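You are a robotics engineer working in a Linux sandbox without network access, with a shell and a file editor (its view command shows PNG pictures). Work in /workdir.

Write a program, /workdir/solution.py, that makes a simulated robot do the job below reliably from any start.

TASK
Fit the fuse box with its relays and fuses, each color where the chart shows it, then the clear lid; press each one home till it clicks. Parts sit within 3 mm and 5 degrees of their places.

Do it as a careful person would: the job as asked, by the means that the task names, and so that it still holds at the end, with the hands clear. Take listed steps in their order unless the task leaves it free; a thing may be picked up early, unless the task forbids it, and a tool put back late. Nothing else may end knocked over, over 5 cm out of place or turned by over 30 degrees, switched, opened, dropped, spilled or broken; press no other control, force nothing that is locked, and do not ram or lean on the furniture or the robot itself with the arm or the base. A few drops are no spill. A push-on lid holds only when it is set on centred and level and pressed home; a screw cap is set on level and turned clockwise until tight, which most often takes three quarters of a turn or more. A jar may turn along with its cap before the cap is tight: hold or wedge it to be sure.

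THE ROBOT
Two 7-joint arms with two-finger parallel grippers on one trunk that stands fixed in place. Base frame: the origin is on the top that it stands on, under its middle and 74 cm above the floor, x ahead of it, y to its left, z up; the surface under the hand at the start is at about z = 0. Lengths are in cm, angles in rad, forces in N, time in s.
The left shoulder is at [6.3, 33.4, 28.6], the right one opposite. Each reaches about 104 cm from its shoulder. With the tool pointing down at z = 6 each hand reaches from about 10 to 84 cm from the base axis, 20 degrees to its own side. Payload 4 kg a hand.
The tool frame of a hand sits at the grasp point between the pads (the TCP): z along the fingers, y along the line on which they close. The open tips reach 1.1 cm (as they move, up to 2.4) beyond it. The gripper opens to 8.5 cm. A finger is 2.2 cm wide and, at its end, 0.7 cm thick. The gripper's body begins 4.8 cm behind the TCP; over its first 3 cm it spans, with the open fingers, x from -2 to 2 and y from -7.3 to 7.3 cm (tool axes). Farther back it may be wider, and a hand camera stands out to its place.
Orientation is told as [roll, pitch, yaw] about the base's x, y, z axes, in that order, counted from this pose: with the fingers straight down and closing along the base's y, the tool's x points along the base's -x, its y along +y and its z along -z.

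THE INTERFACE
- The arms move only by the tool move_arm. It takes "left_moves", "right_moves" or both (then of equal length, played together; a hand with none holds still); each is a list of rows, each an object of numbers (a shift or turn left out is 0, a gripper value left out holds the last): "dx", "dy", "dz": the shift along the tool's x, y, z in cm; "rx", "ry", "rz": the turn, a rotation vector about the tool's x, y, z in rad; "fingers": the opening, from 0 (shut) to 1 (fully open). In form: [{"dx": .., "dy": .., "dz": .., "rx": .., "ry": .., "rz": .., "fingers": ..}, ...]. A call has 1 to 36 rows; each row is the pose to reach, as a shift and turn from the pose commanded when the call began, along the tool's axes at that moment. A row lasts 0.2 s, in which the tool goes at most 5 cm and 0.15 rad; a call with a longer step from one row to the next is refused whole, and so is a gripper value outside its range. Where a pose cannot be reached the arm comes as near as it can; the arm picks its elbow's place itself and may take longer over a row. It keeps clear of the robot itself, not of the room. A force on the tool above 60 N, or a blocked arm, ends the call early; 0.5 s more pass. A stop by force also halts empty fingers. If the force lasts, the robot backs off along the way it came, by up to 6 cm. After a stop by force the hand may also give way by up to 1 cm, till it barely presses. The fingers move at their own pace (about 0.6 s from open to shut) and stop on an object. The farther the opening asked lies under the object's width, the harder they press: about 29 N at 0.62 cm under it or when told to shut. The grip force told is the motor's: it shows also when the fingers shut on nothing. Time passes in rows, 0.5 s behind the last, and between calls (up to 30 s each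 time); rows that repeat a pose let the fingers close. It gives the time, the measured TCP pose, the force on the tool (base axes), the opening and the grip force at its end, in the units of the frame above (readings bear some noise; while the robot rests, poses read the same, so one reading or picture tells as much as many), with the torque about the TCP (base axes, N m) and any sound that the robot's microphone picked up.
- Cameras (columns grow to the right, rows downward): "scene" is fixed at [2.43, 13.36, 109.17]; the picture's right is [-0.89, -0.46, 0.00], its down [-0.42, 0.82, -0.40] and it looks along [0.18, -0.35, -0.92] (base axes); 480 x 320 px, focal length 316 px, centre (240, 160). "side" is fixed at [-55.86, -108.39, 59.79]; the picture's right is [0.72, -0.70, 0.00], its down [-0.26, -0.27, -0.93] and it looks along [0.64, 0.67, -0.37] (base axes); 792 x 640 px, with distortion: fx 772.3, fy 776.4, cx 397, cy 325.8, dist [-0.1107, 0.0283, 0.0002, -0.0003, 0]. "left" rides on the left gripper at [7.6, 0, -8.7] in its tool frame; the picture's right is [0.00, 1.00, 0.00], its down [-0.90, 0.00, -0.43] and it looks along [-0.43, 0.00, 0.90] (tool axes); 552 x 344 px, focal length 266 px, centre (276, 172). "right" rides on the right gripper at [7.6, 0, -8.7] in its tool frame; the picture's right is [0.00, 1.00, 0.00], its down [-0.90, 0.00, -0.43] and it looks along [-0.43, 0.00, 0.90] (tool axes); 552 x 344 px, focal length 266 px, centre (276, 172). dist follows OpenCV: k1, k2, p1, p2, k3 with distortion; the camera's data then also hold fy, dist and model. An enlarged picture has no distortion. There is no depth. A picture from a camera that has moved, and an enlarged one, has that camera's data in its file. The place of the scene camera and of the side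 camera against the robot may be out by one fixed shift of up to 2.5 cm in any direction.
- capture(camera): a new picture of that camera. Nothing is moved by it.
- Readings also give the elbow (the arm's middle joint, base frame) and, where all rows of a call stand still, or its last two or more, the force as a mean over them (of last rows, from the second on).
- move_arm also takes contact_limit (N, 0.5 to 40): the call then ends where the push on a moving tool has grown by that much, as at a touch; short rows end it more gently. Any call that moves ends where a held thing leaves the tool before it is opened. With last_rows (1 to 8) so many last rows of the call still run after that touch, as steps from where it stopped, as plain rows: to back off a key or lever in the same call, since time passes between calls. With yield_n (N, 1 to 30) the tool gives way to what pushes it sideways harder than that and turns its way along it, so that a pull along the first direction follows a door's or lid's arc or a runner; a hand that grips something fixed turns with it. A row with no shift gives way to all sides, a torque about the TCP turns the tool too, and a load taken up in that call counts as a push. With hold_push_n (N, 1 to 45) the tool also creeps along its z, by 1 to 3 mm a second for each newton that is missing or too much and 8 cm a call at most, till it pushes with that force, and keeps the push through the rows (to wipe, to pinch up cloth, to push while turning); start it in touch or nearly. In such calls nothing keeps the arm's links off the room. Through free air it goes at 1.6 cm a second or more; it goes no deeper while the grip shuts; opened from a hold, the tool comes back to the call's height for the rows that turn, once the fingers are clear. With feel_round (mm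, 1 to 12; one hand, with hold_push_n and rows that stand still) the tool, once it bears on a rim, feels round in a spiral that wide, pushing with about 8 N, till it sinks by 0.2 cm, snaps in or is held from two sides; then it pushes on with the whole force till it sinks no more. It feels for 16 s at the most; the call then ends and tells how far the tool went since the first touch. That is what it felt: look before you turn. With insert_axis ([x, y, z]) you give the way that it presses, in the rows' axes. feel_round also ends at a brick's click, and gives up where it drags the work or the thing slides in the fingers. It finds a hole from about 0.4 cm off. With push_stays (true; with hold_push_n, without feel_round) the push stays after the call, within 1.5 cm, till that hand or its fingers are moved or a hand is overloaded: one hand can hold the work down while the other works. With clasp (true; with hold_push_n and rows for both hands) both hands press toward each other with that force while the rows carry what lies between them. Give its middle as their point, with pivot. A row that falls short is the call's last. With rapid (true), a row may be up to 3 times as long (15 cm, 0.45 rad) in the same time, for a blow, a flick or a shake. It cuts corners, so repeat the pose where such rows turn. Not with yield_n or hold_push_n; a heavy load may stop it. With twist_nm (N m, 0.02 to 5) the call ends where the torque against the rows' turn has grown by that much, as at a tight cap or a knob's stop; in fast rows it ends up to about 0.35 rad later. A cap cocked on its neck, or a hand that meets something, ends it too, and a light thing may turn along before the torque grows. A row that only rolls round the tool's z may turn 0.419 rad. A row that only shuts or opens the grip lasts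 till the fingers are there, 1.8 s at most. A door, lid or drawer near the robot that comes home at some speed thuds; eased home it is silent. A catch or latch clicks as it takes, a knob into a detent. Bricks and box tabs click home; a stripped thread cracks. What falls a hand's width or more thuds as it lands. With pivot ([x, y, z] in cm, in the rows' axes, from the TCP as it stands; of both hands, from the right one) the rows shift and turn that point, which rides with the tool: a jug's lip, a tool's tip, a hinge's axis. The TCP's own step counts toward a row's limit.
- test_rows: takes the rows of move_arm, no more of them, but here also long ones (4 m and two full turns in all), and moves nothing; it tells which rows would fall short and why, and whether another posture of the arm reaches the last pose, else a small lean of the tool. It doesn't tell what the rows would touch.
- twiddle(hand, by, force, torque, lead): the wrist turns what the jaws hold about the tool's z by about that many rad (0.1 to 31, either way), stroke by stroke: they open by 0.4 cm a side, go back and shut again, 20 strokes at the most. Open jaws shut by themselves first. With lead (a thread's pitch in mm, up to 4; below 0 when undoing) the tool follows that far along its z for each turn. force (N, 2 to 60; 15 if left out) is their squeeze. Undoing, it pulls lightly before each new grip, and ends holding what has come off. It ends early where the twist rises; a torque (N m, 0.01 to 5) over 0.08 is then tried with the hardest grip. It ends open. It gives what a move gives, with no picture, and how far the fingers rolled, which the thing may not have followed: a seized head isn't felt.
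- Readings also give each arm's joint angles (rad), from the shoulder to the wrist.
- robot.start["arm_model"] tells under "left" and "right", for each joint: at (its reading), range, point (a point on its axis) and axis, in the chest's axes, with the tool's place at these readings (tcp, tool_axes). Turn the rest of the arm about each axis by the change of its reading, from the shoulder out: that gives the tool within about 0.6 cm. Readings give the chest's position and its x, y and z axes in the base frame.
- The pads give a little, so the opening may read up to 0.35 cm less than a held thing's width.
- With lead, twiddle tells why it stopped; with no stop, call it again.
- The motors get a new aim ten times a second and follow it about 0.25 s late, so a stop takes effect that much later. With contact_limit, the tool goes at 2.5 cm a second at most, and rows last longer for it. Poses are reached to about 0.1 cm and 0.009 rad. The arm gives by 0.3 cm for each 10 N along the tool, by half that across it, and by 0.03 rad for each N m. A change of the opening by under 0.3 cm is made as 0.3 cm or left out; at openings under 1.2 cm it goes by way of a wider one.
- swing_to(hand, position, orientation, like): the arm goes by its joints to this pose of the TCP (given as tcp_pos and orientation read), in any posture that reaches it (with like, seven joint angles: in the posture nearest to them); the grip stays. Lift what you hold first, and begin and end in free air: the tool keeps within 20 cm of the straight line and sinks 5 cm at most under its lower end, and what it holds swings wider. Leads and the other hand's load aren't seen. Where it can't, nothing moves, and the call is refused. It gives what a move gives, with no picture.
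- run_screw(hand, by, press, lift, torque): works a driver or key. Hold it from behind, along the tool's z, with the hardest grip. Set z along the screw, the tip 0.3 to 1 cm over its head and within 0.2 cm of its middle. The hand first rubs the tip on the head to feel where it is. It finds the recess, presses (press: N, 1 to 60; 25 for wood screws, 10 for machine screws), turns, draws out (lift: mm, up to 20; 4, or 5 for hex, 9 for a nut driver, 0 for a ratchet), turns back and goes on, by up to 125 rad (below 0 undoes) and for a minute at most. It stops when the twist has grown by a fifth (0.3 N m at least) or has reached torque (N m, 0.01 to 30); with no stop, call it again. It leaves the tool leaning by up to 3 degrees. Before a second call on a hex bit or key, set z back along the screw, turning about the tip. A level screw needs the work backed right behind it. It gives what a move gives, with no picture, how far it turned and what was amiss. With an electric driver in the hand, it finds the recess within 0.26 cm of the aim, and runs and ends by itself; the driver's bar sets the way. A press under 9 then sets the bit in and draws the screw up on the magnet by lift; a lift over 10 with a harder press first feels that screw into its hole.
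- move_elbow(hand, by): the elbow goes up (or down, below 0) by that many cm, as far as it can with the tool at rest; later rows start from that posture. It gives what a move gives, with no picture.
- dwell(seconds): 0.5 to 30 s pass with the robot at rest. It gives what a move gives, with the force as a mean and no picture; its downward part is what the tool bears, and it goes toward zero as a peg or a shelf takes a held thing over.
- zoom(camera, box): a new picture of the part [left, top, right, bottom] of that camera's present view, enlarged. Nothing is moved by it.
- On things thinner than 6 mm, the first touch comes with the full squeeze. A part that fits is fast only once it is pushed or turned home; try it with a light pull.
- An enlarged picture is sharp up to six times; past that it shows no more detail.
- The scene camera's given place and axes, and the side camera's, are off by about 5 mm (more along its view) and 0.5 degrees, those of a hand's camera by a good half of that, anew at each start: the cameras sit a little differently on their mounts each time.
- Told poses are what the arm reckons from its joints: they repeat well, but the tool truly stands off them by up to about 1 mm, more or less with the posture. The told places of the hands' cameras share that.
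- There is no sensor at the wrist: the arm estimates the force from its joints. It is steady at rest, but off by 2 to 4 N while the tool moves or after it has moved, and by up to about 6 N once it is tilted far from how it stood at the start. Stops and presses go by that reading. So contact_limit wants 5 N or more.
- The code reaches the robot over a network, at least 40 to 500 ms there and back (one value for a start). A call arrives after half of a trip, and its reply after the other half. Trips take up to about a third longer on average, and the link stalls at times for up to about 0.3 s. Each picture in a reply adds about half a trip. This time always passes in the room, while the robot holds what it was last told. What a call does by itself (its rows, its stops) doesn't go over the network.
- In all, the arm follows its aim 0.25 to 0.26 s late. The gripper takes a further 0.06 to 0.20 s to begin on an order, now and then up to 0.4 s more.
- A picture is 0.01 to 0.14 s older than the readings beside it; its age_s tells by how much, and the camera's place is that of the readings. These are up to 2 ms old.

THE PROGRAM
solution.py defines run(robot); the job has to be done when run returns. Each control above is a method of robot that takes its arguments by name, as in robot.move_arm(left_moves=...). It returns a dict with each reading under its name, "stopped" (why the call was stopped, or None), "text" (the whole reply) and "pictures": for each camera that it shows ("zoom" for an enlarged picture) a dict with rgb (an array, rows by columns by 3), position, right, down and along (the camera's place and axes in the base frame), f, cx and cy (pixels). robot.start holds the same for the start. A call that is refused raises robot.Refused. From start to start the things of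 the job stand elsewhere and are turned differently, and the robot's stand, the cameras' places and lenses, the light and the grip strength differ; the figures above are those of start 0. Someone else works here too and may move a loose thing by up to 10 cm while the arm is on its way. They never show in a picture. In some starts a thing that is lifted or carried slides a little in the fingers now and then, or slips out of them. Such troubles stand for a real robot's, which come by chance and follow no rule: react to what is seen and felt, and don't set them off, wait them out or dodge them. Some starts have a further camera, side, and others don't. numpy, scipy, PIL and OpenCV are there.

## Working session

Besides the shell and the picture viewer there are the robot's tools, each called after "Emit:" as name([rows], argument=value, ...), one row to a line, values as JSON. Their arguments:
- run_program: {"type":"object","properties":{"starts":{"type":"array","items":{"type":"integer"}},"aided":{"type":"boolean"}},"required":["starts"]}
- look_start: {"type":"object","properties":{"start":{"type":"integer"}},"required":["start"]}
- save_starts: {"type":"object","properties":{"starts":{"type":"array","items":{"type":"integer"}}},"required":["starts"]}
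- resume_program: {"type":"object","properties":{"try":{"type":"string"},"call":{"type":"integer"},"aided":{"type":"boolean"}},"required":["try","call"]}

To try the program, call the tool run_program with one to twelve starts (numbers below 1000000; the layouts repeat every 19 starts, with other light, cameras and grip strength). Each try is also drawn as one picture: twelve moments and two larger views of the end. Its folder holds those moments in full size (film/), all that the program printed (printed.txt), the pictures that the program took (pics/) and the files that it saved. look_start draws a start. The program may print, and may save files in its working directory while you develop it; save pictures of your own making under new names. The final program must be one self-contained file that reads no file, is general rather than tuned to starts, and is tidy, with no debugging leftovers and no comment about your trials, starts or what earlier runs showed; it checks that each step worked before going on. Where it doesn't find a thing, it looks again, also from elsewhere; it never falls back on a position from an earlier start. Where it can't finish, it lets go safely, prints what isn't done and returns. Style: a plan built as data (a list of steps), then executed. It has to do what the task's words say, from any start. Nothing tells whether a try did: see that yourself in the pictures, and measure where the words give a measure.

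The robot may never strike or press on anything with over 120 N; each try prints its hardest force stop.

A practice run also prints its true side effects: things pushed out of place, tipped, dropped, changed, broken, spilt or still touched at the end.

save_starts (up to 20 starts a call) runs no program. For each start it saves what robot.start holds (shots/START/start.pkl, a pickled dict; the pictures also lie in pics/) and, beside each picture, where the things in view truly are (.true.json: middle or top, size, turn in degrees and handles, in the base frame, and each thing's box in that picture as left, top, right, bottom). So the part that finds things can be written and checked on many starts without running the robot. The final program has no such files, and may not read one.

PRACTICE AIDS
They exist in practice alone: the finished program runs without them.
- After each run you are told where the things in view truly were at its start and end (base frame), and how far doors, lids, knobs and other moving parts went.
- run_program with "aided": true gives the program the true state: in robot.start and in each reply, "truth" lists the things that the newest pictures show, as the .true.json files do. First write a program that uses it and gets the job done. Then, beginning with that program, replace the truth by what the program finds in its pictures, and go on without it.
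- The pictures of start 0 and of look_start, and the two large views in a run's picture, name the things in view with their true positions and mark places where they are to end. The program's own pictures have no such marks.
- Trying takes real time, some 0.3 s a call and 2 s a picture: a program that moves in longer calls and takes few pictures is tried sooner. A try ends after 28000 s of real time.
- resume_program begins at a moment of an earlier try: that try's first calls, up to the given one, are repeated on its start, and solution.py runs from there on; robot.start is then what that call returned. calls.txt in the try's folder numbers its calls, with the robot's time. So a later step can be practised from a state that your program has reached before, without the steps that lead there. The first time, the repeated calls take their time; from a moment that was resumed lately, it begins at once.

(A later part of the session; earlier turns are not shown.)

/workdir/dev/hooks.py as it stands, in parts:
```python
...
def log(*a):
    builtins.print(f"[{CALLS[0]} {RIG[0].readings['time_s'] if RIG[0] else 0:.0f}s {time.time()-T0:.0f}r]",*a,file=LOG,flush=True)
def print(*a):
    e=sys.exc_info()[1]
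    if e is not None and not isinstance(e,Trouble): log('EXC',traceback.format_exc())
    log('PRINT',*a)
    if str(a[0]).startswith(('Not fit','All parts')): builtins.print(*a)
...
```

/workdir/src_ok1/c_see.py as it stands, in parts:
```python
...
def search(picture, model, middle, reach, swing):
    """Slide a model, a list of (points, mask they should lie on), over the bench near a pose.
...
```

```bash
cd /workdir && grep -B3 -A8 -n "push/feel 24" runs/020_start35/log.txt | sed -n 1,110p | cut -c1-200
```

```text
26-[96 179s 143r]   box [0.   0.02] -0.05  | true gray relay d=[-0.15 -0.02 -0.06] zz=1.000 xx=1.000 tilt=0
27-[98 187s 149r]   lower 6 h=0.85 calls=1
28-[99 190s 152r]   heard snap
29:[99 190s 152r]   push/feel 24 went [ 0.03 -0.03  0.83] z 7.12 w 2.99 True [0.1, -0.6, -1.0]  it sank and bears again, or is
30-[100 193s 154r]   push/feel 22 went [-0.01  0.    0.01] z 7.11 w 2.99 True [0.5, -0.2, -0.9] : the force on the tool changed
31-[102 196s 156r] STEP fit socket 2
32-[105 199s 159r]   measure orange fit=0.68 certain=True | true orange relay d=[-0.05  0.02  0.  ] zz=1.000 xx=1.000 tilt=90
33-[105 199s 160r] MOVE orange relay [20.04 39.    1.2 ] right -> [27.   12.    2.33] up cost 6.1 slant 0.72 w 3.0
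34-[112 216s 169r]   measure orange fit=0.68 certain=True | true orange relay d=[0.03 0.01 0.  ] zz=1.000 xx=1.000 tilt=90
35-[114 223s 172r]   lower 8 h=0.04 calls=1
36-[115 224s 172r]   grip 2.99
37-[122 246s 188r]   lower 5 h=0.39 calls=1
--
41-[131 262s 198r]   grip 2.99
42-[135 267s 204r]   box [-0.   -0.02] 0.07  | true orange relay d=[0.07 0.02 0.03] zz=1.000 xx=1.000 tilt=0
43-[137 275s 209r]   lower 6 h=0.78 calls=1
44:[138 283s 215r]   push/feel 24 went [0.06 0.17 0.53] z 7.4 w 2.99 False [-0.7, 0.2, -4.4] : it sank and bears again, or i
45-[139 287s 218r]   heard snap
46-[139 287s 218r]   push/feel 22 went [0.02 0.03 0.15] z 7.25 w 2.99 True [-1.2, -1.2, 0.7] ): the force on the tool change
47-[141 290s 220r] STEP fit socket 3
48-[144 292s 223r]   measure white fit=0.64 certain=True | true white relay d=[-0.07 -0.12  0.  ] zz=1.000 xx=1.000 tilt=90
49-[144 292s 224r] MOVE white relay [ 3.86 15.05  1.2 ] right -> [42.   3.   1.2] side cost 2.8 slant 0.00 w 3.0
50-[148 298s 228r]   measure white fit=0.61 certain=True | true white relay d=[-0.05 -0.07  0.  ] zz=1.000 xx=1.000 tilt=90
51-[150 305s 231r]   lower 8 h=0.02 calls=1
52-[151 306s 231r]   grip 0.0
--
70-[197 407s 303r]   grip 2.99
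71-[201 414s 311r]   box [-0.    0.01] -0.05  | true white relay d=[0.21 0.02 0.04] zz=1.000 xx=1.000 tilt=0
72-[203 422s 317r]   lower 6 h=1.04 calls=1
73:[204 439s 333r]   push/feel 24 went [0.56 0.06 0.48] z 7.64 w 2.99 False [-0.5, 1.3, 9.3] 
74-[205 442s 335r]   push/feel 22 went [0.01 0.   0.03] z 7.61 w 2.99 False [-1.1, 2.4, 0.0] ): the force on the tool change
75-[208 445s 338r]   grip 0.0
76-[209 448s 339r]   lower 6 h=0.82 calls=1
77-[210 451s 341r]   push/feel 20 went [ 0.02 -0.08  0.02] z 9.56 w 0.0 False [-0.5, -0.9, 0.9] ): the force on the tool change
78-[212 455s 344r]   lower 6 h=0.82 calls=1
79-[213 458s 347r]   push/feel 26 went [-0.04 -0.1   0.04] z 9.55 w 0.0 False [-0.3, 0.1, 2.6] ): the force on the tool change
80-[215 462s 350r]   lower 6 h=0.80 calls=1
81-[216 465s 353r]   push/feel 32 went [ 0.05 -0.01  0.03] z 9.52 w 0.0 False [-1.1, -0.9, 0.5] ): the force on the tool change
--
89-[232 492s 375r]   box [-0.    0.01] -0.04  | true white relay d=[0.07 0.15 0.17] zz=0.999 xx=1.000 tilt=3
90-[234 500s 381r]   lower 6 h=1.13 calls=1
91-[235 503s 383r]   heard snap
92:[235 503s 383r]   push/feel 24 went [ 0.1  -0.09  0.93] z 7.38 w 2.39 True [-1.5, -0.3, 1.5] : it sank and bears again, or i
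93-[236 505s 386r]   push/feel 22 went [-0.   -0.    0.01] z 7.37 w 2.39 True [-1.6, -0.6, 1.1] ): the force on the tool change
94-[238 509s 388r] STEP fit socket 4
95-[241 511s 391r]   measure gray fit=0.61 certain=True | true gray relay d=[-0.05 -0.13  0.  ] zz=1.000 xx=1.000 tilt=90
96-[241 511s 392r] MOVE gray relay [18.31 17.48  1.2 ] right -> [42.   3.   1.2] side cost 2.1 slant 0.00 w 3.0
97-[245 518s 397r]   measure gray fit=0.64 certain=True | true gray relay d=[-0.05 -0.09  0.  ] zz=1.000 xx=1.000 tilt=90
98-[247 525s 401r]   lower 8 h=-0.04 calls=1
99-[248 526s 402r]   grip 2.99
100-[253 542s 414r]   lower 5 h=0.44 calls=1
--
110-[281 609s 464r]   box [0.   0.02] -0.03  | true gray relay d=[0.11 0.05 0.09] zz=1.000 xx=1.000 tilt=0
111-[283 618s 470r]   lower 6 h=0.79 calls=1
112-[284 627s 478r]   heard snap
113:[284 627s 478r]   push/feel 24 went [-0.15 -0.11  0.69] z 7.2 w 2.99 True [0.4, -1.2, 0.4] : it sank and bears again, or i
114-[285 629s 480r]   push/feel 22 went [0. 0. 0.] z 7.2 w 2.99 True [0.4, -1.2, 0.6] : the force on the tool changed
115-[287 632s 481r] STEP fit socket 5
116-[290 636s 485r]   measure green fit=0.70 certain=True | true green fuse d=[ 0.1  -0.14  0.  ] zz=1.000 xx=1.000 tilt=90
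117-[290 636s 485r] MOVE green fuse [12.4  -8.54  0.7 ] left -> [42.   0.   0.7] side cost 3.0 slant 0.00 w 1.7
118-[297 661s 501r]   measure green fit=0.75 certain=True | true green fuse d=[-0.01 -0.05  0.  ] zz=1.000 xx=1.000 tilt=90
119-[299 666s 504r]   lower 8 h=-0.04 calls=1
120-[300 668s 505r]   grip 1.68
121-[306 681s 515r]   lower 5 h=0.43 calls=1
--
131-[335 746s 560r]   box [0.01 0.01] 0.04  | true green fuse d=[0.05 0.06 0.  ] zz=1.000 xx=1.000 tilt=1
132-[337 753s 564r]   lower 6 h=0.84 calls=1
133-[338 756s 567r]   heard snap
134:[338 756s 567r]   push/feel 24 went [ 0.01 -0.02  0.82] z 6.82 w 1.73 True [0.4, 2.4, 1.8]  it sank and bears again, or is
135-[339 759s 568r]   push/feel 20 went [-0.    0.    0.01] z 6.81 w 1.73 True [0.4, 2.2, 1.5] : the force on the tool changed
136-[341 762s 570r] STEP fit socket 6
137-[344 766s 575r]   measure pink fit=0.78 certain=True | true pink fuse d=[-0.11  0.01  0.  ] zz=1.000 xx=1.000 tilt=90
138-[344 766s 576r] MOVE pink fuse [ 32.59 -25.09   0.7 ] left -> [42.   0.   0.7] side cost 1.5 slant 0.00 w 1.7
139-[348 773s 581r]   measure pink fit=0.75 certain=True | true pink fuse d=[-0.05  0.01  0.  ] zz=1.000 xx=1.000 tilt=90
140-[350 778s 583r]   lower 8 h=-0.03 calls=1
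141-[351 780s 584r]   grip 1.73
142-[356 792s 596r]   lower 5 h=0.45 calls=1
--
152-[385 857s 644r]   box [-0.01  0.01] 0.03  | true pink fuse d=[ 0.09 -0.02 -0.02] zz=1.000 xx=1.000 tilt=0
153-[387 863s 647r]   lower 6 h=1.05 calls=1
154-[388 866s 650r]   heard snap
155:[388 866s 650r]   push/feel 24 went [ 0.07 -0.03  1.07] z 6.82 w 1.68 True [0.7, 3.1, 0.2]  it sank and bears again, or is
156-[389 869s 652r]   push/feel 20 went [-0. -0.  0.] z 6.82 w 1.68 True [0.4, 2.8, 0.5] : the force on the tool changed
157-[391 872s 653r] STEP fit socket 7
158-[394 876s 656r]   measure red fit=0.67 certain=True | true red fuse d=[-0.06 -0.02  0.  ] zz=1.000 xx=1.000 tilt=90
159-[394 876s 657r] MOVE red fuse [ 26.64 -47.42   0.7 ] left -> [42.    0.    1.45] up cost 3.1 slant 0.87 w 1.7
160-[398 886s 664r]   measure red fit=0.73 certain=True | true red fuse d=[-0.08  0.    0.  ] zz=1.000 xx=1.000 tilt=90
161-[400 891s 667r]   lower 8 h=-0.02 calls=1
162-[401 892s 668r]   grip 1.68
163-[409 913s 685r]   lower 5 h=0.40 calls=1
--
168-[422 936s 704r]   box [0.01 0.01] 0.05  | true red fuse d=[ 0.06  0.06 -0.01] zz=1.000 xx=1.000 tilt=0
169-[424 943s 709r]   lower 6 h=0.87 calls=1
170-[425 946s 712r]   heard snap
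171:[425 946s 712r]   push/feel 24 went [-0.02 -0.01  0.85] z 6.8 w 1.68 True [1.1, 1.7, -0.4]  it sank and bears again, or is
172-[426 949s 714r]   push/feel 20 went [-0.    0.01  0.01] z 6.79 w 1.68 True [1.0, 1.4, -0.3] : the force on the tool changed
173-[428 952s 716r] STEP fit socket 8
174-[431 957s 720r]   measure blue fit=0.75 certain=True | true blue fuse d=[-0.08  0.    0.  ] zz=1.000 xx=1.000 tilt=90
175-[431 957s 721r] MOVE blue fuse [ 15.52 -31.     0.7 ] left -> [42.   0.   0.7] side cost 4.0 slant 0.50 w 1.7
176-[435 966s 728r]   measure blue fit=0.80 certain=False | true blue fuse d=[-0.09 -0.06  0.  ] zz=1.000 xx=1.000 tilt=90
177-[437 971s 731r]   lower 8 h=-0.02 calls=1
178-[438 972s 732r]   grip 1.68
179-[444 990s 745r]   lower 5 h=0.43 calls=1
--
188-[470 1047s 788r]   grip 1.68
189-[474 1057s 797r]   box [0.01 0.01] 0.02  | true blue fuse d=[-0.06  0.03  0.02] zz=1.000 xx=1.000 tilt=0
190-[476 1064s 803r]   lower 6 h=0.62 calls=1
191:[477 1082s 818r]   push/feel 24 went [0.06 0.05 0.25] z 7.19 w 1.68 False [-3.7, 6.7, 3.8] 
192-[478 1085s 820r]   heard snap
193-[478 1085s 820r]   push/feel 20 went [-0.01  0.    0.38] z 6.81 w 1.68 True [-0.7, 1.3, -1.4] : the force on the tool changed
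```

```bash
cd /workdir && sed -n '/\[78 /,/\[200 /p' runs/020_start22/log.txt | cut -c1-190 | head -64; cat t35.py
```

```text
[78 148s 111r]   grip 0.0
[79 150s 112r] PRINT fit socket 1: the fingers did not close on the gray relay
[82 155s 115r]   note new [] gone [('gray', 67.4, -1.1, 1.2)] moved []
[82 155s 115r] PRINT fit socket 1: the gray relay is not where it was
[85 159s 118r]   measure white fit=0.63 certain=True | true white relay d=[ 0.06 -0.03  0.  ] zz=1.000 xx=1.000 tilt=90
[88 166s 123r]   measure white fit=0.60 certain=True | true gray relay d=[ 0.08 -0.06  0.  ] zz=1.000 xx=1.000 tilt=90
[91 173s 127r]   measure white fit=0.60 certain=True | true white relay d=[ 0.06 -0.04  0.  ] zz=1.000 xx=1.000 tilt=90
[126 208s 158r]   note new [] gone [('black', 77.1, -21.7, 4.9)] moved []
[136 228s 170r]   note new [('gray', 64.8, 5.6, 1.4), ('gray', 66.0, -6.1, 1.4), ('white', 55.4, 2.1, 5.4)] gone [] moved []
[139 231s 174r]   measure gray fit=0.50 certain=False | true blue fuse d=[-3.22 -6.87  1.63] zz=0.000 xx=0.447 tilt=90
[139 231s 174r]   COLOUR gray -> None
[142 234s 177r]   measure gray fit=0.41 certain=False | true blue fuse d=[-3.65 -6.02  1.63] zz=0.000 xx=0.461 tilt=90
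[142 234s 177r]   COLOUR gray -> None
[142 234s 177r] PRINT fit socket 1: the gray relay is not to be made out
[145 239s 181r]   measure white fit=0.32 certain=False | true gray relay d=[0.39 6.16 5.12] zz=0.000 xx=-0.188 tilt=90
[145 239s 181r]   COLOUR white -> gray
[148 242s 184r]   measure gray fit=0.44 certain=True | true gray relay d=[-0.02  5.91  4.08] zz=-0.000 xx=-0.172 tilt=90
[148 242s 184r]   COLOUR gray -> None
[151 246s 187r]   measure gray fit=0.23 certain=False | true gray relay d=[0.75 8.11 4.08] zz=0.000 xx=0.993 tilt=90
[154 251s 191r]   measure gray fit=0.52 certain=False | true gray relay d=[-0.44  5.29  4.08] zz=-0.000 xx=0.191 tilt=90
[154 251s 191r]   COLOUR gray -> None
[154 251s 191r] PRINT fit socket 1: the gray relay is not to be made out
[157 257s 196r]   measure gray fit=0.35 certain=False | true gray relay d=[0.49 7.68 4.08] zz=-0.000 xx=0.191 tilt=90
[157 257s 196r]   COLOUR gray -> white
[160 259s 199r]   measure white fit=0.32 certain=False | true gray relay d=[-0.04  6.39  4.08] zz=-0.000 xx=-0.184 tilt=90
[160 259s 199r]   COLOUR white -> gray
[163 263s 203r]   measure gray fit=0.40 certain=False | true gray relay d=[0.12 5.06 4.08] zz=-0.000 xx=0.199 tilt=90
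[163 263s 203r]   COLOUR gray -> None
[166 268s 206r]   measure gray fit=0.49 certain=False | true gray relay d=[-0.54  5.1   5.12] zz=0.000 xx=-0.197 tilt=90
[166 268s 206r]   COLOUR gray -> None
[166 268s 206r] PRINT fit socket 1: the gray relay is not to be made out
[169 273s 210r]   measure gray fit=0.39 certain=False | true gray relay d=[0.21 7.71 4.08] zz=-0.000 xx=0.199 tilt=90
[169 273s 210r]   COLOUR gray -> white
[172 276s 213r]   measure white fit=0.23 certain=False | true gray relay d=[0.67 7.81 5.12] zz=0.000 xx=0.987 tilt=90
[175 280s 217r]   measure white fit=0.20 certain=False | true gray relay d=[0.17 9.15 5.12] zz=0.000 xx=0.982 tilt=90
[178 283s 220r]   measure white fit=0.25 certain=False | true gray relay d=[0.52 8.08 4.08] zz=-0.000 xx=0.191 tilt=90
[178 283s 220r] PRINT fit socket 1: the white relay is not to be made out
[181 288s 224r]   measure white fit=0.30 certain=False | true gray relay d=[0.46 7.84 4.08] zz=-0.000 xx=-0.204 tilt=90
[181 288s 224r]   COLOUR white -> None
[184 291s 227r]   measure white fit=0.23 certain=False | true gray relay d=[0.75 7.86 5.12] zz=0.000 xx=0.980 tilt=90
[184 291s 227r] PRINT fit socket 1: the white relay is not to be made out
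[187 298s 232r]   measure gray fit=0.62 certain=True | true gray relay d=[-0.02  0.    0.  ] zz=1.000 xx=1.000 tilt=90
[187 298s 233r] MOVE gray relay [66.16 -6.41  1.2 ] right -> [33.  -3.   1.2] side cost 3.0 slant 0.00 w 3.0
[191 303s 237r]   measure gray fit=0.68 certain=True | true gray relay d=[ 0.03 -0.05  0.  ] zz=1.000 xx=1.000 tilt=90
[193 311s 242r]   lower 8 h=-0.05 calls=1
[194 312s 243r]   grip 3.01
[199 327s 255r]   lower 5 h=0.45 calls=1
[201 330s 259r] MOVE gray relay [33.  -3.   1.2] right -> [54.   21.    2.33] up cost 4.0 slant 0.78 w 3.0
[205 345s 268r]   measure gray fit=0.65 certain=True | true gray relay d=[ 0.03 -0.1   0.  ] zz=1.000 xx=1.000 tilt=90
[207 352s 271r]   lower 8 h=0.02 calls=1
[208 354s 271r]   grip 3.01
[215 374s 286r]   lower 5 h=0.53 calls=1
[217 377s 288r] MOVE gray relay [54.   21.    2.33] left -> [59.27  1.46  5.3 ] up cost 2.4 slant 0.00 w 3.0
[224 394s 301r]   measure gray fit=0.81 certain=True | true gray relay d=[-0.02 -0.06  0.  ] zz=1.000 xx=1.000 tilt=0
[226 401s 305r]   lower 8 h=0.00 calls=1
[227 403s 306r]   grip 3.01
[231 411s 314r]   box [-0.01 -0.01] -0.05  | true gray relay d=[-0.02 -0.07 -0.  ] zz=1.000 xx=1.000 tilt=0
[233 420s 319r]   lower 6 h=0.61 calls=1
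[234 435s 332r]   heard snap
[234 435s 332r]   push/feel 24 went [ 0.04 -0.    0.61] z 7.11 w 3.01 True [0.4, 3.8, 2.2]  it sank and bears again, or is
[235 438s 336r]   push/feel 22 went [0. 0. 0.] z 7.11 w 3.01 True [0.0, 3.9, 2.3] : the force on the tool changed
[237 442s 337r] STEP fit socket 2
[240 444s 340r]   measure orange fit=0.68 certain=True | true orange relay d=[-0.02  0.07  0.  ] zz=1.000 xx=1.000 tilt=90
[240 444s 341r] MOVE orange relay [74.15 15.63  1.2 ] left -> [60.  21.   1.2] side cost 2.1 slant 0.00 w 3.0
from t16 import *
ims=[]
for f in sorted(sum([glob.glob(g) for g in sys.argv[1:]],[])):
    p,d=PK(f); fr=d['frame']; col=d['colour']; im=p.rgb.copy(); draw(im,p,fr,KIND_OF[col].half,(0,255,0))
    tr=[t for t in d['truth'] or [] if np.linalg.norm(np.array(t['centre'][:2])-fr[:2,3])<2]
    half=np.array(KIND_OF[col].half); tops=carry(fr,corners(half)); face=grow(p.cover(tops[tops[:,2]>fr[2,3]]),-.15*p.scale(fr[:3,3]))&~p.hidden
    whole=p.cover(tops); ar=grow(whole,1.2*p.scale(fr[:3,3]))&~whole&p.wood&~p.hidden
    g=np.percentile(p.light[ar],75) if ar.any() else 0
    u=p.project(fr[:3,3]).astype(int); cr=np.pad(im,((150,150),(150,150),(0,0)))[u[1]:u[1]+300,u[0]:u[0]+300].copy()
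    if cr.shape[:2]!=(300,300) or not face.any(): continue
    cv2.putText(cr,f"{f[14:16]}/{f[-8:-4]} T:{tr[0]['name'] if tr else '-'} ->{face_colour(p,col,fr)}",(2,16),0,.55,(255,255,0),2)
    cv2.putText(cr,f"L{np.percentile(p.light[face],60)-g:.2f} t{np.median(p.tint[face],0).round(2)} b{p.bench[0].round(2)}",(2,292),0,.45,(0,255,255),1); ims.append(cr)
show(ims[:28],7,sc=.72)
```

```bash
cd /workdir && python3 t35.py 'runs/020_start22/face0[01]*.pkl' | tail -20
```

```text
(no output)
```

View /workdir/pics/a.png

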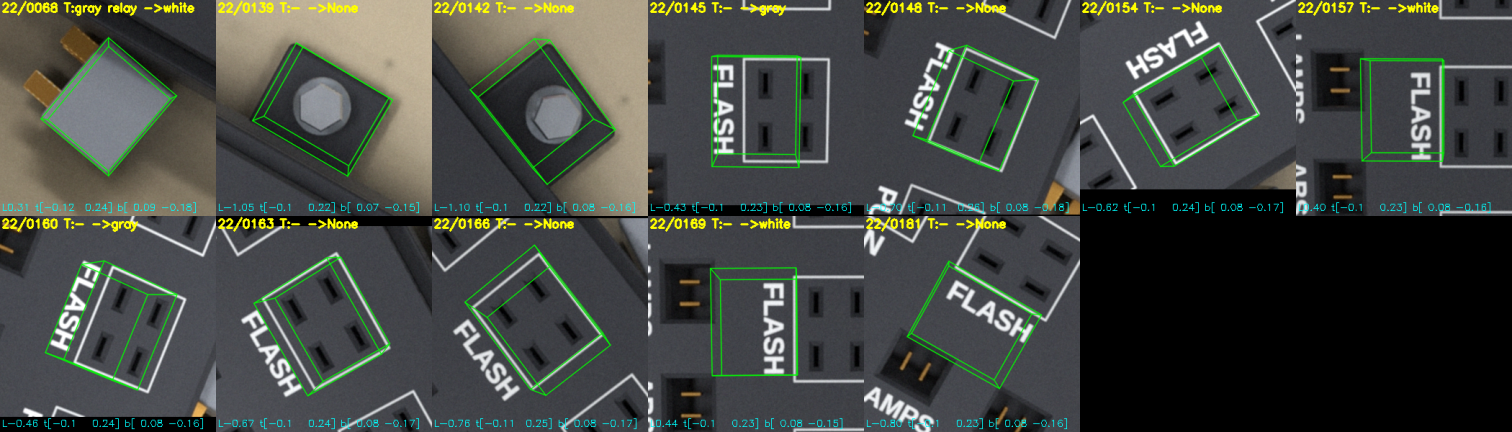

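```bash
cd /workdir && cat > ins.py <<'E'
import re,sys,glob
rows=[]
for d in sys.argv[1:]:
    L=open(d+'/log.txt').read().split('\n')
    for i,l in enumerate(L):
        if '  box [' in l:
            m=re.search(r'true (\w+ \w+) d=\[([^\]]*)\].*tilt=(\d+)',l); seq=[]; t0=int(l.split()[1][:-1])
            for k in L[i+1:i+30]:
                if 'STEP' in k or 'MOVE' in k or 'measure' in k: break
                t=int(k.split()[1][:-1]) if k.startswith('[') else t0
                if 'lower 6' in k: seq.append('h'+re.search(r'h=(\S+)',k)[1])
                if 'push/feel' in k:
                    g=re.search(r'feel (\d+) went \[([^\]]*)\].* (True|False)',k); seq.append(f"{'F' if g[1]=='24' else 'P'+g[1]}({','.join(g[2].split())}){'*' if g[3]=='True' else ''}{t-t0}s")
                if 'PRINT' in k: seq.append('!'+k.split(': ')[-1][:30])
                t0=t
            kind=[x for x in L[:i] if 'MOVE' in x][-1]; w=kind.split()[-1]; kind=kind.split('MOVE ')[1].split(' [')[0].split()[-1]
            rows.append((kind,w,d[-7:],' '.join(m[2].split()) if m else '',m[3] if m else '',' '.join(seq)[:150]))
for r in sorted(rows): print(*r)
E
python3 ins.py runs/020_* | grep -v "^fuse"; python3 ins.py runs/020_* | grep "^fuse" | grep -vE "F\([^)]*\)\*[2-4]s"; python3 ins.py runs/020_* | grep "^fuse" | grep -oE " h[0-9.]+" | sort | uniq -c | tr '\n' ' '
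```

```text
lid 1.36 start19 -0. 0.09 -0.01 0 h0.56 F(0.22,0.14,0.55)*0s P34(-0.06,-0.01,0.18)*4s
lid 1.36 start22 0.09 0.01 -0.04 0 h0.20 P34(0.05,0.06,0.16)*0s
lid 1.36 start25 -0.04 -0.2 0.02 0 h0.65 F(-0.14,0.31,0.64)*0s P34(-0.,-0.,0.)*4s
lid 1.36 start28 -0.23 0.01 0.03 0 h0.64 F(0.2,-0.2,0.6)*0s P34(0.,-0.,0.01)*4s
lid 1.36 start32 -0.06 0.22 0.03 0 h0.65 F(-0.46,-0.14,0.52)8s P34(0.03,-0.04,0.29)*0s
lid 1.36 start35 0.05 0.13 0.04 0 h0.58 F(-0.28,-0.1,0.4)17s P34(0.12,-0.03,0.17)*0s
relay 2.4 start22 0.07 0.01 0.02 0 h0.79 F(0.23,-0.14,0.41)9s P22(0.01,-0.01,0.29)*0s
relay 2.4 start22 0.08 0.03 -0.01 0 h0.60 F(0.03,-0.01,0.67)*0s P22(-0.01,0.,0.)*3s
relay 2.4 start35 0.07 0.15 0.17 3 h1.13 F(0.1,-0.09,0.93)*0s P22(-0.,-0.,0.01)*2s
relay 3.0 start19 -0. -0.02 0.04 1 h0.86 F(0.01,-0.03,0.8)*0s P22(-0.,0.01,0.)*3s
relay 3.0 start19 -0. -0.04 0.03 0 h0.98 F(0.,-0.05,0.98)*0s P22(0.,-0.,0.)*3s
relay 3.0 start19 -0.04 -0.06 0.05 0 h0.84 F(0.,-0.08,0.8)*0s P22(-0.,0.,0.)*3s
relay 3.0 start19 0.06 -0.04 0.08 0 h0.99 F(-0.03,0.,0.67)17s P22(-0.41,-0.01,1.)5s h0.51 P20(0.06,0.01,0.25)*0s
relay 3.0 start22 -0.02 -0.07 -0. 0 h0.61 F(0.04,-0.,0.61)*0s P22(0.,0.,0.)*3s
relay 3.0 start22 -0.04 0.02 -0.02 0 h0.61 F(0.,-0.02,0.57)*0s P22(0.,0.,0.)*4s
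relay 3.0 start25 -0.11 0.04 0.08 0 h0.77 F(-0.01,-0.02,0.71)*0s P22(-0.,0.,0.)*2s
relay 3.0 start25 -0.17 -0.08 0.05 1 h0.82 F(0.04,-0.06,0.72)*0s P22(0.,0.,0.)*3s
relay 3.0 start25 0.04 0.04 0.06 0 h0.78 F(-0.,0.01,0.4)17s P22(0.,0.01,0.01)3s h0.49 P20(-0.11,-0.04,0.27)*0s
relay 3.0 start25 0.14 -0.05 0. 0 h1.06 F(0.26,0.01,1.01)*0s P22(0.01,-0.01,0.)*3s
relay 3.0 start28 -0.03 -0.1 0.3 1 h0.88 F(0.07,0.01,0.6)*0s P22(0.01,-0.01,0.01)*4s
relay 3.0 start28 -0.03 0.01 0.1 0 h1.07 F(0.01,-0.02,0.92)*0s P22(-0.,0.,0.)*3s
relay 3.0 start28 -0.05 -0.18 -0.01 1 h1.01 F(0.17,-0.06,0.99)*0s P22(0.01,-0.01,0.01)*4s
relay 3.0 start28 -0.06 -0.02 -0.01 0 h1.02 F(0.11,-0.05,0.99)*0s P22(0.01,0.,-0.)*4s
relay 3.0 start32 0.1 -0.1 -0. 1 h0.77 F(-0.,0.06,0.8)*0s P22(0.,0.,0.)*3s
relay 3.0 start32 0.14 -0.1 0.02 0 h0.72 F(-0.1,-0.13,0.48)9s P22(0.02,-0.03,0.18)*0s
relay 3.0 start32 0.15 -0.07 0.06 0 h0.71 F(0.02,-0.05,0.71)*0s P22(0.,-0.,0.01)*3s
relay 3.0 start32 0.19 -0.03 0.04 0 h0.94 F(0.09,-0.08,0.87)*0s P22(-0.,0.01,-0.)*3s
relay 3.0 start35 -0.15 -0.02 -0.06 0 h0.85 F(0.03,-0.03,0.83)*0s P22(-0.01,0.,0.01)*3s
relay 3.0 start35 0.07 0.02 0.03 0 h0.78 F(0.06,0.17,0.53)8s P22(0.02,0.03,0.15)*0s
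relay 3.0 start35 0.11 0.05 0.09 0 h0.79 F(-0.15,-0.11,0.69)*0s P22(0.,0.,0.)*2s
relay 3.0 start35 0.21 0.02 0.04 0 h1.04 F(0.56,0.06,0.48)17s P22(0.01,0.,0.03)3s h0.82 P20(0.02,-0.08,0.02)3s h0.82 P26(-0.04,-0.1,0.04)3s h0.80 P32(0.05,-0.01,0.03)3s h0.75 P38(0.08,-
fuse 1.4 start22 0.05 0.01 0.3 0 h1.01 F(0.04,-0.03,0.84)*0s P20(-0.,0.,0.)*3s
fuse 1.4 start22 0.06 0.01 -0. 0 h0.89 F(0.01,0.,0.92)*0s P20(-0.,0.,0.)*3s
fuse 1.4 start25 0. 0.03 0.05 0 h0.80 F(-0.05,0.,0.79)*0s P20(0.,0.01,-0.)*2s
fuse 1.4 start28 -0.04 -0.02 -0. 0 h0.84 F(-0.,0.01,0.81)*0s P20(0.,-0.,0.01)*3s
fuse 1.4 start28 -0.05 -0.01 -0.02 0 h0.65 F(0.08,-0.06,0.63)*0s P20(0.,0.01,0.)*4s
fuse 1.4 start28 0.01 0.02 -0.02 0 h0.81 F(-0.03,0.02,0.84)*0s P20(-0.01,0.,0.01)*3s
fuse 1.4 start28 0.05 -0.05 0.02 0 h0.64 F(-0.01,-0.05,0.25)18s P20(0.01,0.02,0.38)*0s
fuse 1.7 start19 -0.02 -0.05 0.01 1 h0.81 F(0.02,-0.,0.8)*0s P20(0.,0.01,-0.)*3s
fuse 1.7 start19 -0.05 0.02 -0.04 0 h0.63 F(-0.14,-0.11,0.65)*0s P20(0.01,0.01,0.01)*3s
fuse 1.7 start19 -0.06 -0.05 0.06 0 h0.90 F(-0.03,-0.02,0.89)*0s P20(0.,0.,0.)*3s
fuse 1.7 start19 -0.07 -0.07 0.07 0 h1.07 F(0.08,-0.06,1.05)*0s P20(0.,0.,0.)*2s
fuse 1.7 start19 -0.07 0.02 0.09 1 h1.12 F(-0.07,-0.08,1.07)*0s P20(0.,0.,0.01)*3s
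fuse 1.7 start19 -0.15 -0.06 0.01 0 h1.12 F(0.17,-0.08,1.11)*0s P20(0.,0.,-0.)*2s
fuse 1.7 start19 0.01 -0.03 -0.03 0 h0.62 F(0.09,-0.15,0.65)*0s P20(0.,0.01,0.02)*3s
fuse 1.7 start19 0.01 0.03 0.13 0 h1.12 F(-0.04,-0.01,1.04)*0s P20(0.,0.01,0.)*3s
fuse 1.7 start19 0.03 0. -0.01 0 h0.58 F(0.21,0.04,0.39)7s P20(-0.,0.03,0.18)*0s
fuse 1.7 start19 0.13 0.04 -0. 0 h0.89 F(0.01,-0.01,0.9)*0s P20(-0.,-0.,0.)*2s
fuse 1.7 start22 -0. 0.08 -0.01 0 h1.03 F(-0.01,-0.07,1.02)*0s P20(0.01,-0.01,0.01)*3s
fuse 1.7 start22 -0.01 0.03 0. 0 h0.83 F(0.03,0.02,0.82)*0s P20(0.,-0.,0.01)*3s
fuse 1.7 start22 -0.03 0.02 0.13 0 h1.05 F(0.03,-0.02,0.93)*0s P20(0.,-0.,0.01)*3s
fuse 1.7 start22 -0.03 0.06 0.03 0 h0.64 F(0.04,0.08,0.22)17s P20(-0.,-0.02,0.39)*0s
fuse 1.7 start22 -0.03 0.08 0.03 0 h1.01 F(-0.02,0.02,1.)*0s P20(0.,-0.,0.)*3s
fuse 1.7 start22 -0.04 0.09 0.2 0 h0.73 F(0.03,0.09,0.13)18s P20(-0.02,-0.02,0.4)*0s
fuse 1.7 start22 0.04 0.04 -0.01 1 h1.06 F(0.01,0.09,1.09)*0s P20(-0.,-0.,0.)*3s
fuse 1.7 start22 0.04 0.09 0. 0 h0.64 F(0.01,-0.01,0.23)17s P20(0.,-0.,0.41)*0s
fuse 1.7 start25 -0.01 0. 0. 1 h0.85 F(0.02,-0.,0.86)*0s P20(0.,0.,0.)*2s
fuse 1.7 start25 -0.04 -0.01 -0.03 0 h0.78 F(0.02,0.03,0.83)*0s P20(0.,0.01,0.01)*2s
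fuse 1.7 start25 -0.05 0.06 -0.04 0 h0.76 F(-0.04,-0.02,0.82)*0s P20(-0.,0.01,0.)*2s
fuse 1.7 start25 -0.15 -0.06 -0.09 0 h0.69 F(0.01,-0.04,0.31)17s P20(0.,0.02,0.4)*0s
fuse 1.7 start25 0. -0. 0.03 1 h0.84 F(-0.04,-0.02,0.8)*0s P20(0.01,0.,0.01)*2s
fuse 1.7 start25 0.01 0.04 0.05 0 h0.59 F(-0.02,-0.,0.17)17s P20(0.01,0.,0.4)*0s
fuse 1.7 start25 0.04 0.02 0. 1 h0.88 F(0.01,0.03,0.87)*0s P20(0.,0.01,0.01)*2s
fuse 1.7 start25 0.05 -0.04 -0.03 1 h0.81 F(-0.03,0.04,0.82)*0s P20(0.01,0.,0.)*2s
fuse 1.7 start25 0.08 0.03 0.11 1 h0.86 F(0.04,0.03,0.81)*0s P20(0.,0.,0.)*3s
fuse 1.7 start28 -0.04 0.02 -0.08 0 h0.78 F(0.02,-0.02,0.81)*0s P20(-0.,0.,0.)*4s
fuse 1.7 start28 0.01 0. 0.02 0 h0.59 F(-0.01,-0.03,0.2)17s P20(0.01,0.03,0.44)*0s
fuse 1.7 start28 0.02 -0.12 -0.07 0 h0.78 F(0.01,0.,0.81)*0s P20(-0.,0.,0.)*3s
fuse 1.7 start28 0.03 0. 0. 1 h0.85 F(0.02,0.01,0.86)*0s P20(0.,0.,0.)*3s
fuse 1.7 start28 0.05 -0.08 -0.03 0 h0.60 F(0.09,-0.08,0.24)17s P20(-0.,0.02,0.39)*0s
fuse 1.7 start28 0.08 0.05 0. 0 h0.61 F(-0.06,-0.13,0.62)*0s P20(-0.,-0.,0.01)*3s
fuse 1.7 start32 -0.06 0. 0.03 0 h1.06 F(-0.09,-0.02,1.06)*0s P20(-0.,-0.,0.01)*3s
fuse 1.7 start32 -0.09 0. 0.03 0 h1.06 F(-0.,-0.1,1.06)*0s P20(0.,0.01,-0.)*3s
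fuse 1.7 start32 0.03 0.04 -0.03 0 h1.03 F(0.06,0.09,1.03)*0s P20(0.,-0.,0.01)*3s
fuse 1.7 start32 0.05 -0.04 0.04 0 h0.70 F(0.16,0.04,0.5)*0s P20(-0.01,-0.03,0.18)*3s
fuse 1.7 start32 0.08 -0.01 0.04 0 h0.63 F(0.07,0.11,0.66)*0s P20(0.,0.,0.01)*3s
fuse 1.7 start32 0.08 -0.04 -0.05 0 h1.00 F(0.06,-0.1,1.03)*0s P20(0.01,0.01,0.)*3s
fuse 1.7 start32 0.1 0.03 -0.03 0 h1.03 F(0.12,-0.08,1.06)*0s P20(0.01,0.,0.01)*3s
fuse 1.7 start32 0.11 -0.05 -0.01 0 h0.65 F(0.18,0.08,0.44)*0s P20(-0.01,0.01,0.17)*3s
fuse 1.7 start32 0.11 -0.07 0.01 0 h0.55 F(0.08,-0.,0.12)17s P20(0.2,-0.,0.7)*0s
fuse 1.7 start32 0.13 -0.05 0.05 1 h0.86 F(0.01,-0.04,0.82)*0s P20(0.,-0.,0.01)*2s
fuse 1.7 start35 -0.03 -0.05 0.13 0 h0.69 F(0.01,-0.01,0.19)17s P20(-0.02,0.,0.42)*0s
fuse 1.7 start35 -0.04 0.05 -0.03 0 h0.63 F(-0.05,-0.13,0.6)*0s P20(-0.,-0.,0.01)*3s
fuse 1.7 start35 -0.06 0.03 0.02 0 h0.62 F(0.06,0.05,0.25)18s P20(-0.01,0.,0.38)*0s
fuse 1.7 start35 -0.07 0. 0.06 1 h0.85 F(0.01,0.03,0.82)*0s P20(-0.,-0.01,0.)*3s
fuse 1.7 start35 0.03 0. 0.12 0 h0.84 F(-0.02,-0.02,0.81)*0s P20(-0.,0.01,0.01)*2s
fuse 1.7 start35 0.05 0.06 0. 1 h0.84 F(0.01,-0.02,0.82)*0s P20(-0.,0.,0.01)*3s
fuse 1.7 start35 0.06 0.06 -0.01 0 h0.87 F(-0.02,-0.01,0.85)*0s P20(-0.,0.01,0.01)*3s
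fuse 1.7 start35 0.07 0.04 -0.06 0 h0.78 F(0.03,-0.01,0.8)*0s P20(-0.,-0.01,-0.)*2s
fuse 1.7 start35 0.09 -0.02 -0.02 0 h1.05 F(0.07,-0.03,1.07)*0s P20(-0.,-0.,0.)*3s
fuse 1.7 start35 0.18 0.02 0.05 0 h0.90 F(0.03,-0.06,0.86)*0s P20(0.,-0.01,0.02)*2s
      1  h0.55       1  h0.58       2  h0.59       1  h0.60       1  h0.61       2  h0.62       3  h0.63       3  h0.64       2  h0.65       2  h0.69       1  h0.70       1  h0.73       1  h0.76       4  h0.78       1  h0.80       3  h0.81       1  h0.83       4  h0.84       3  h0.85       2  h0.86       1  h0.87       1  h0.88       2  h0.89       2  h0.90       1  h1.00       2  h1.01       3  h1.03       2  h1.05       3  h1.06       1  h1.07       3  h1.12 
```

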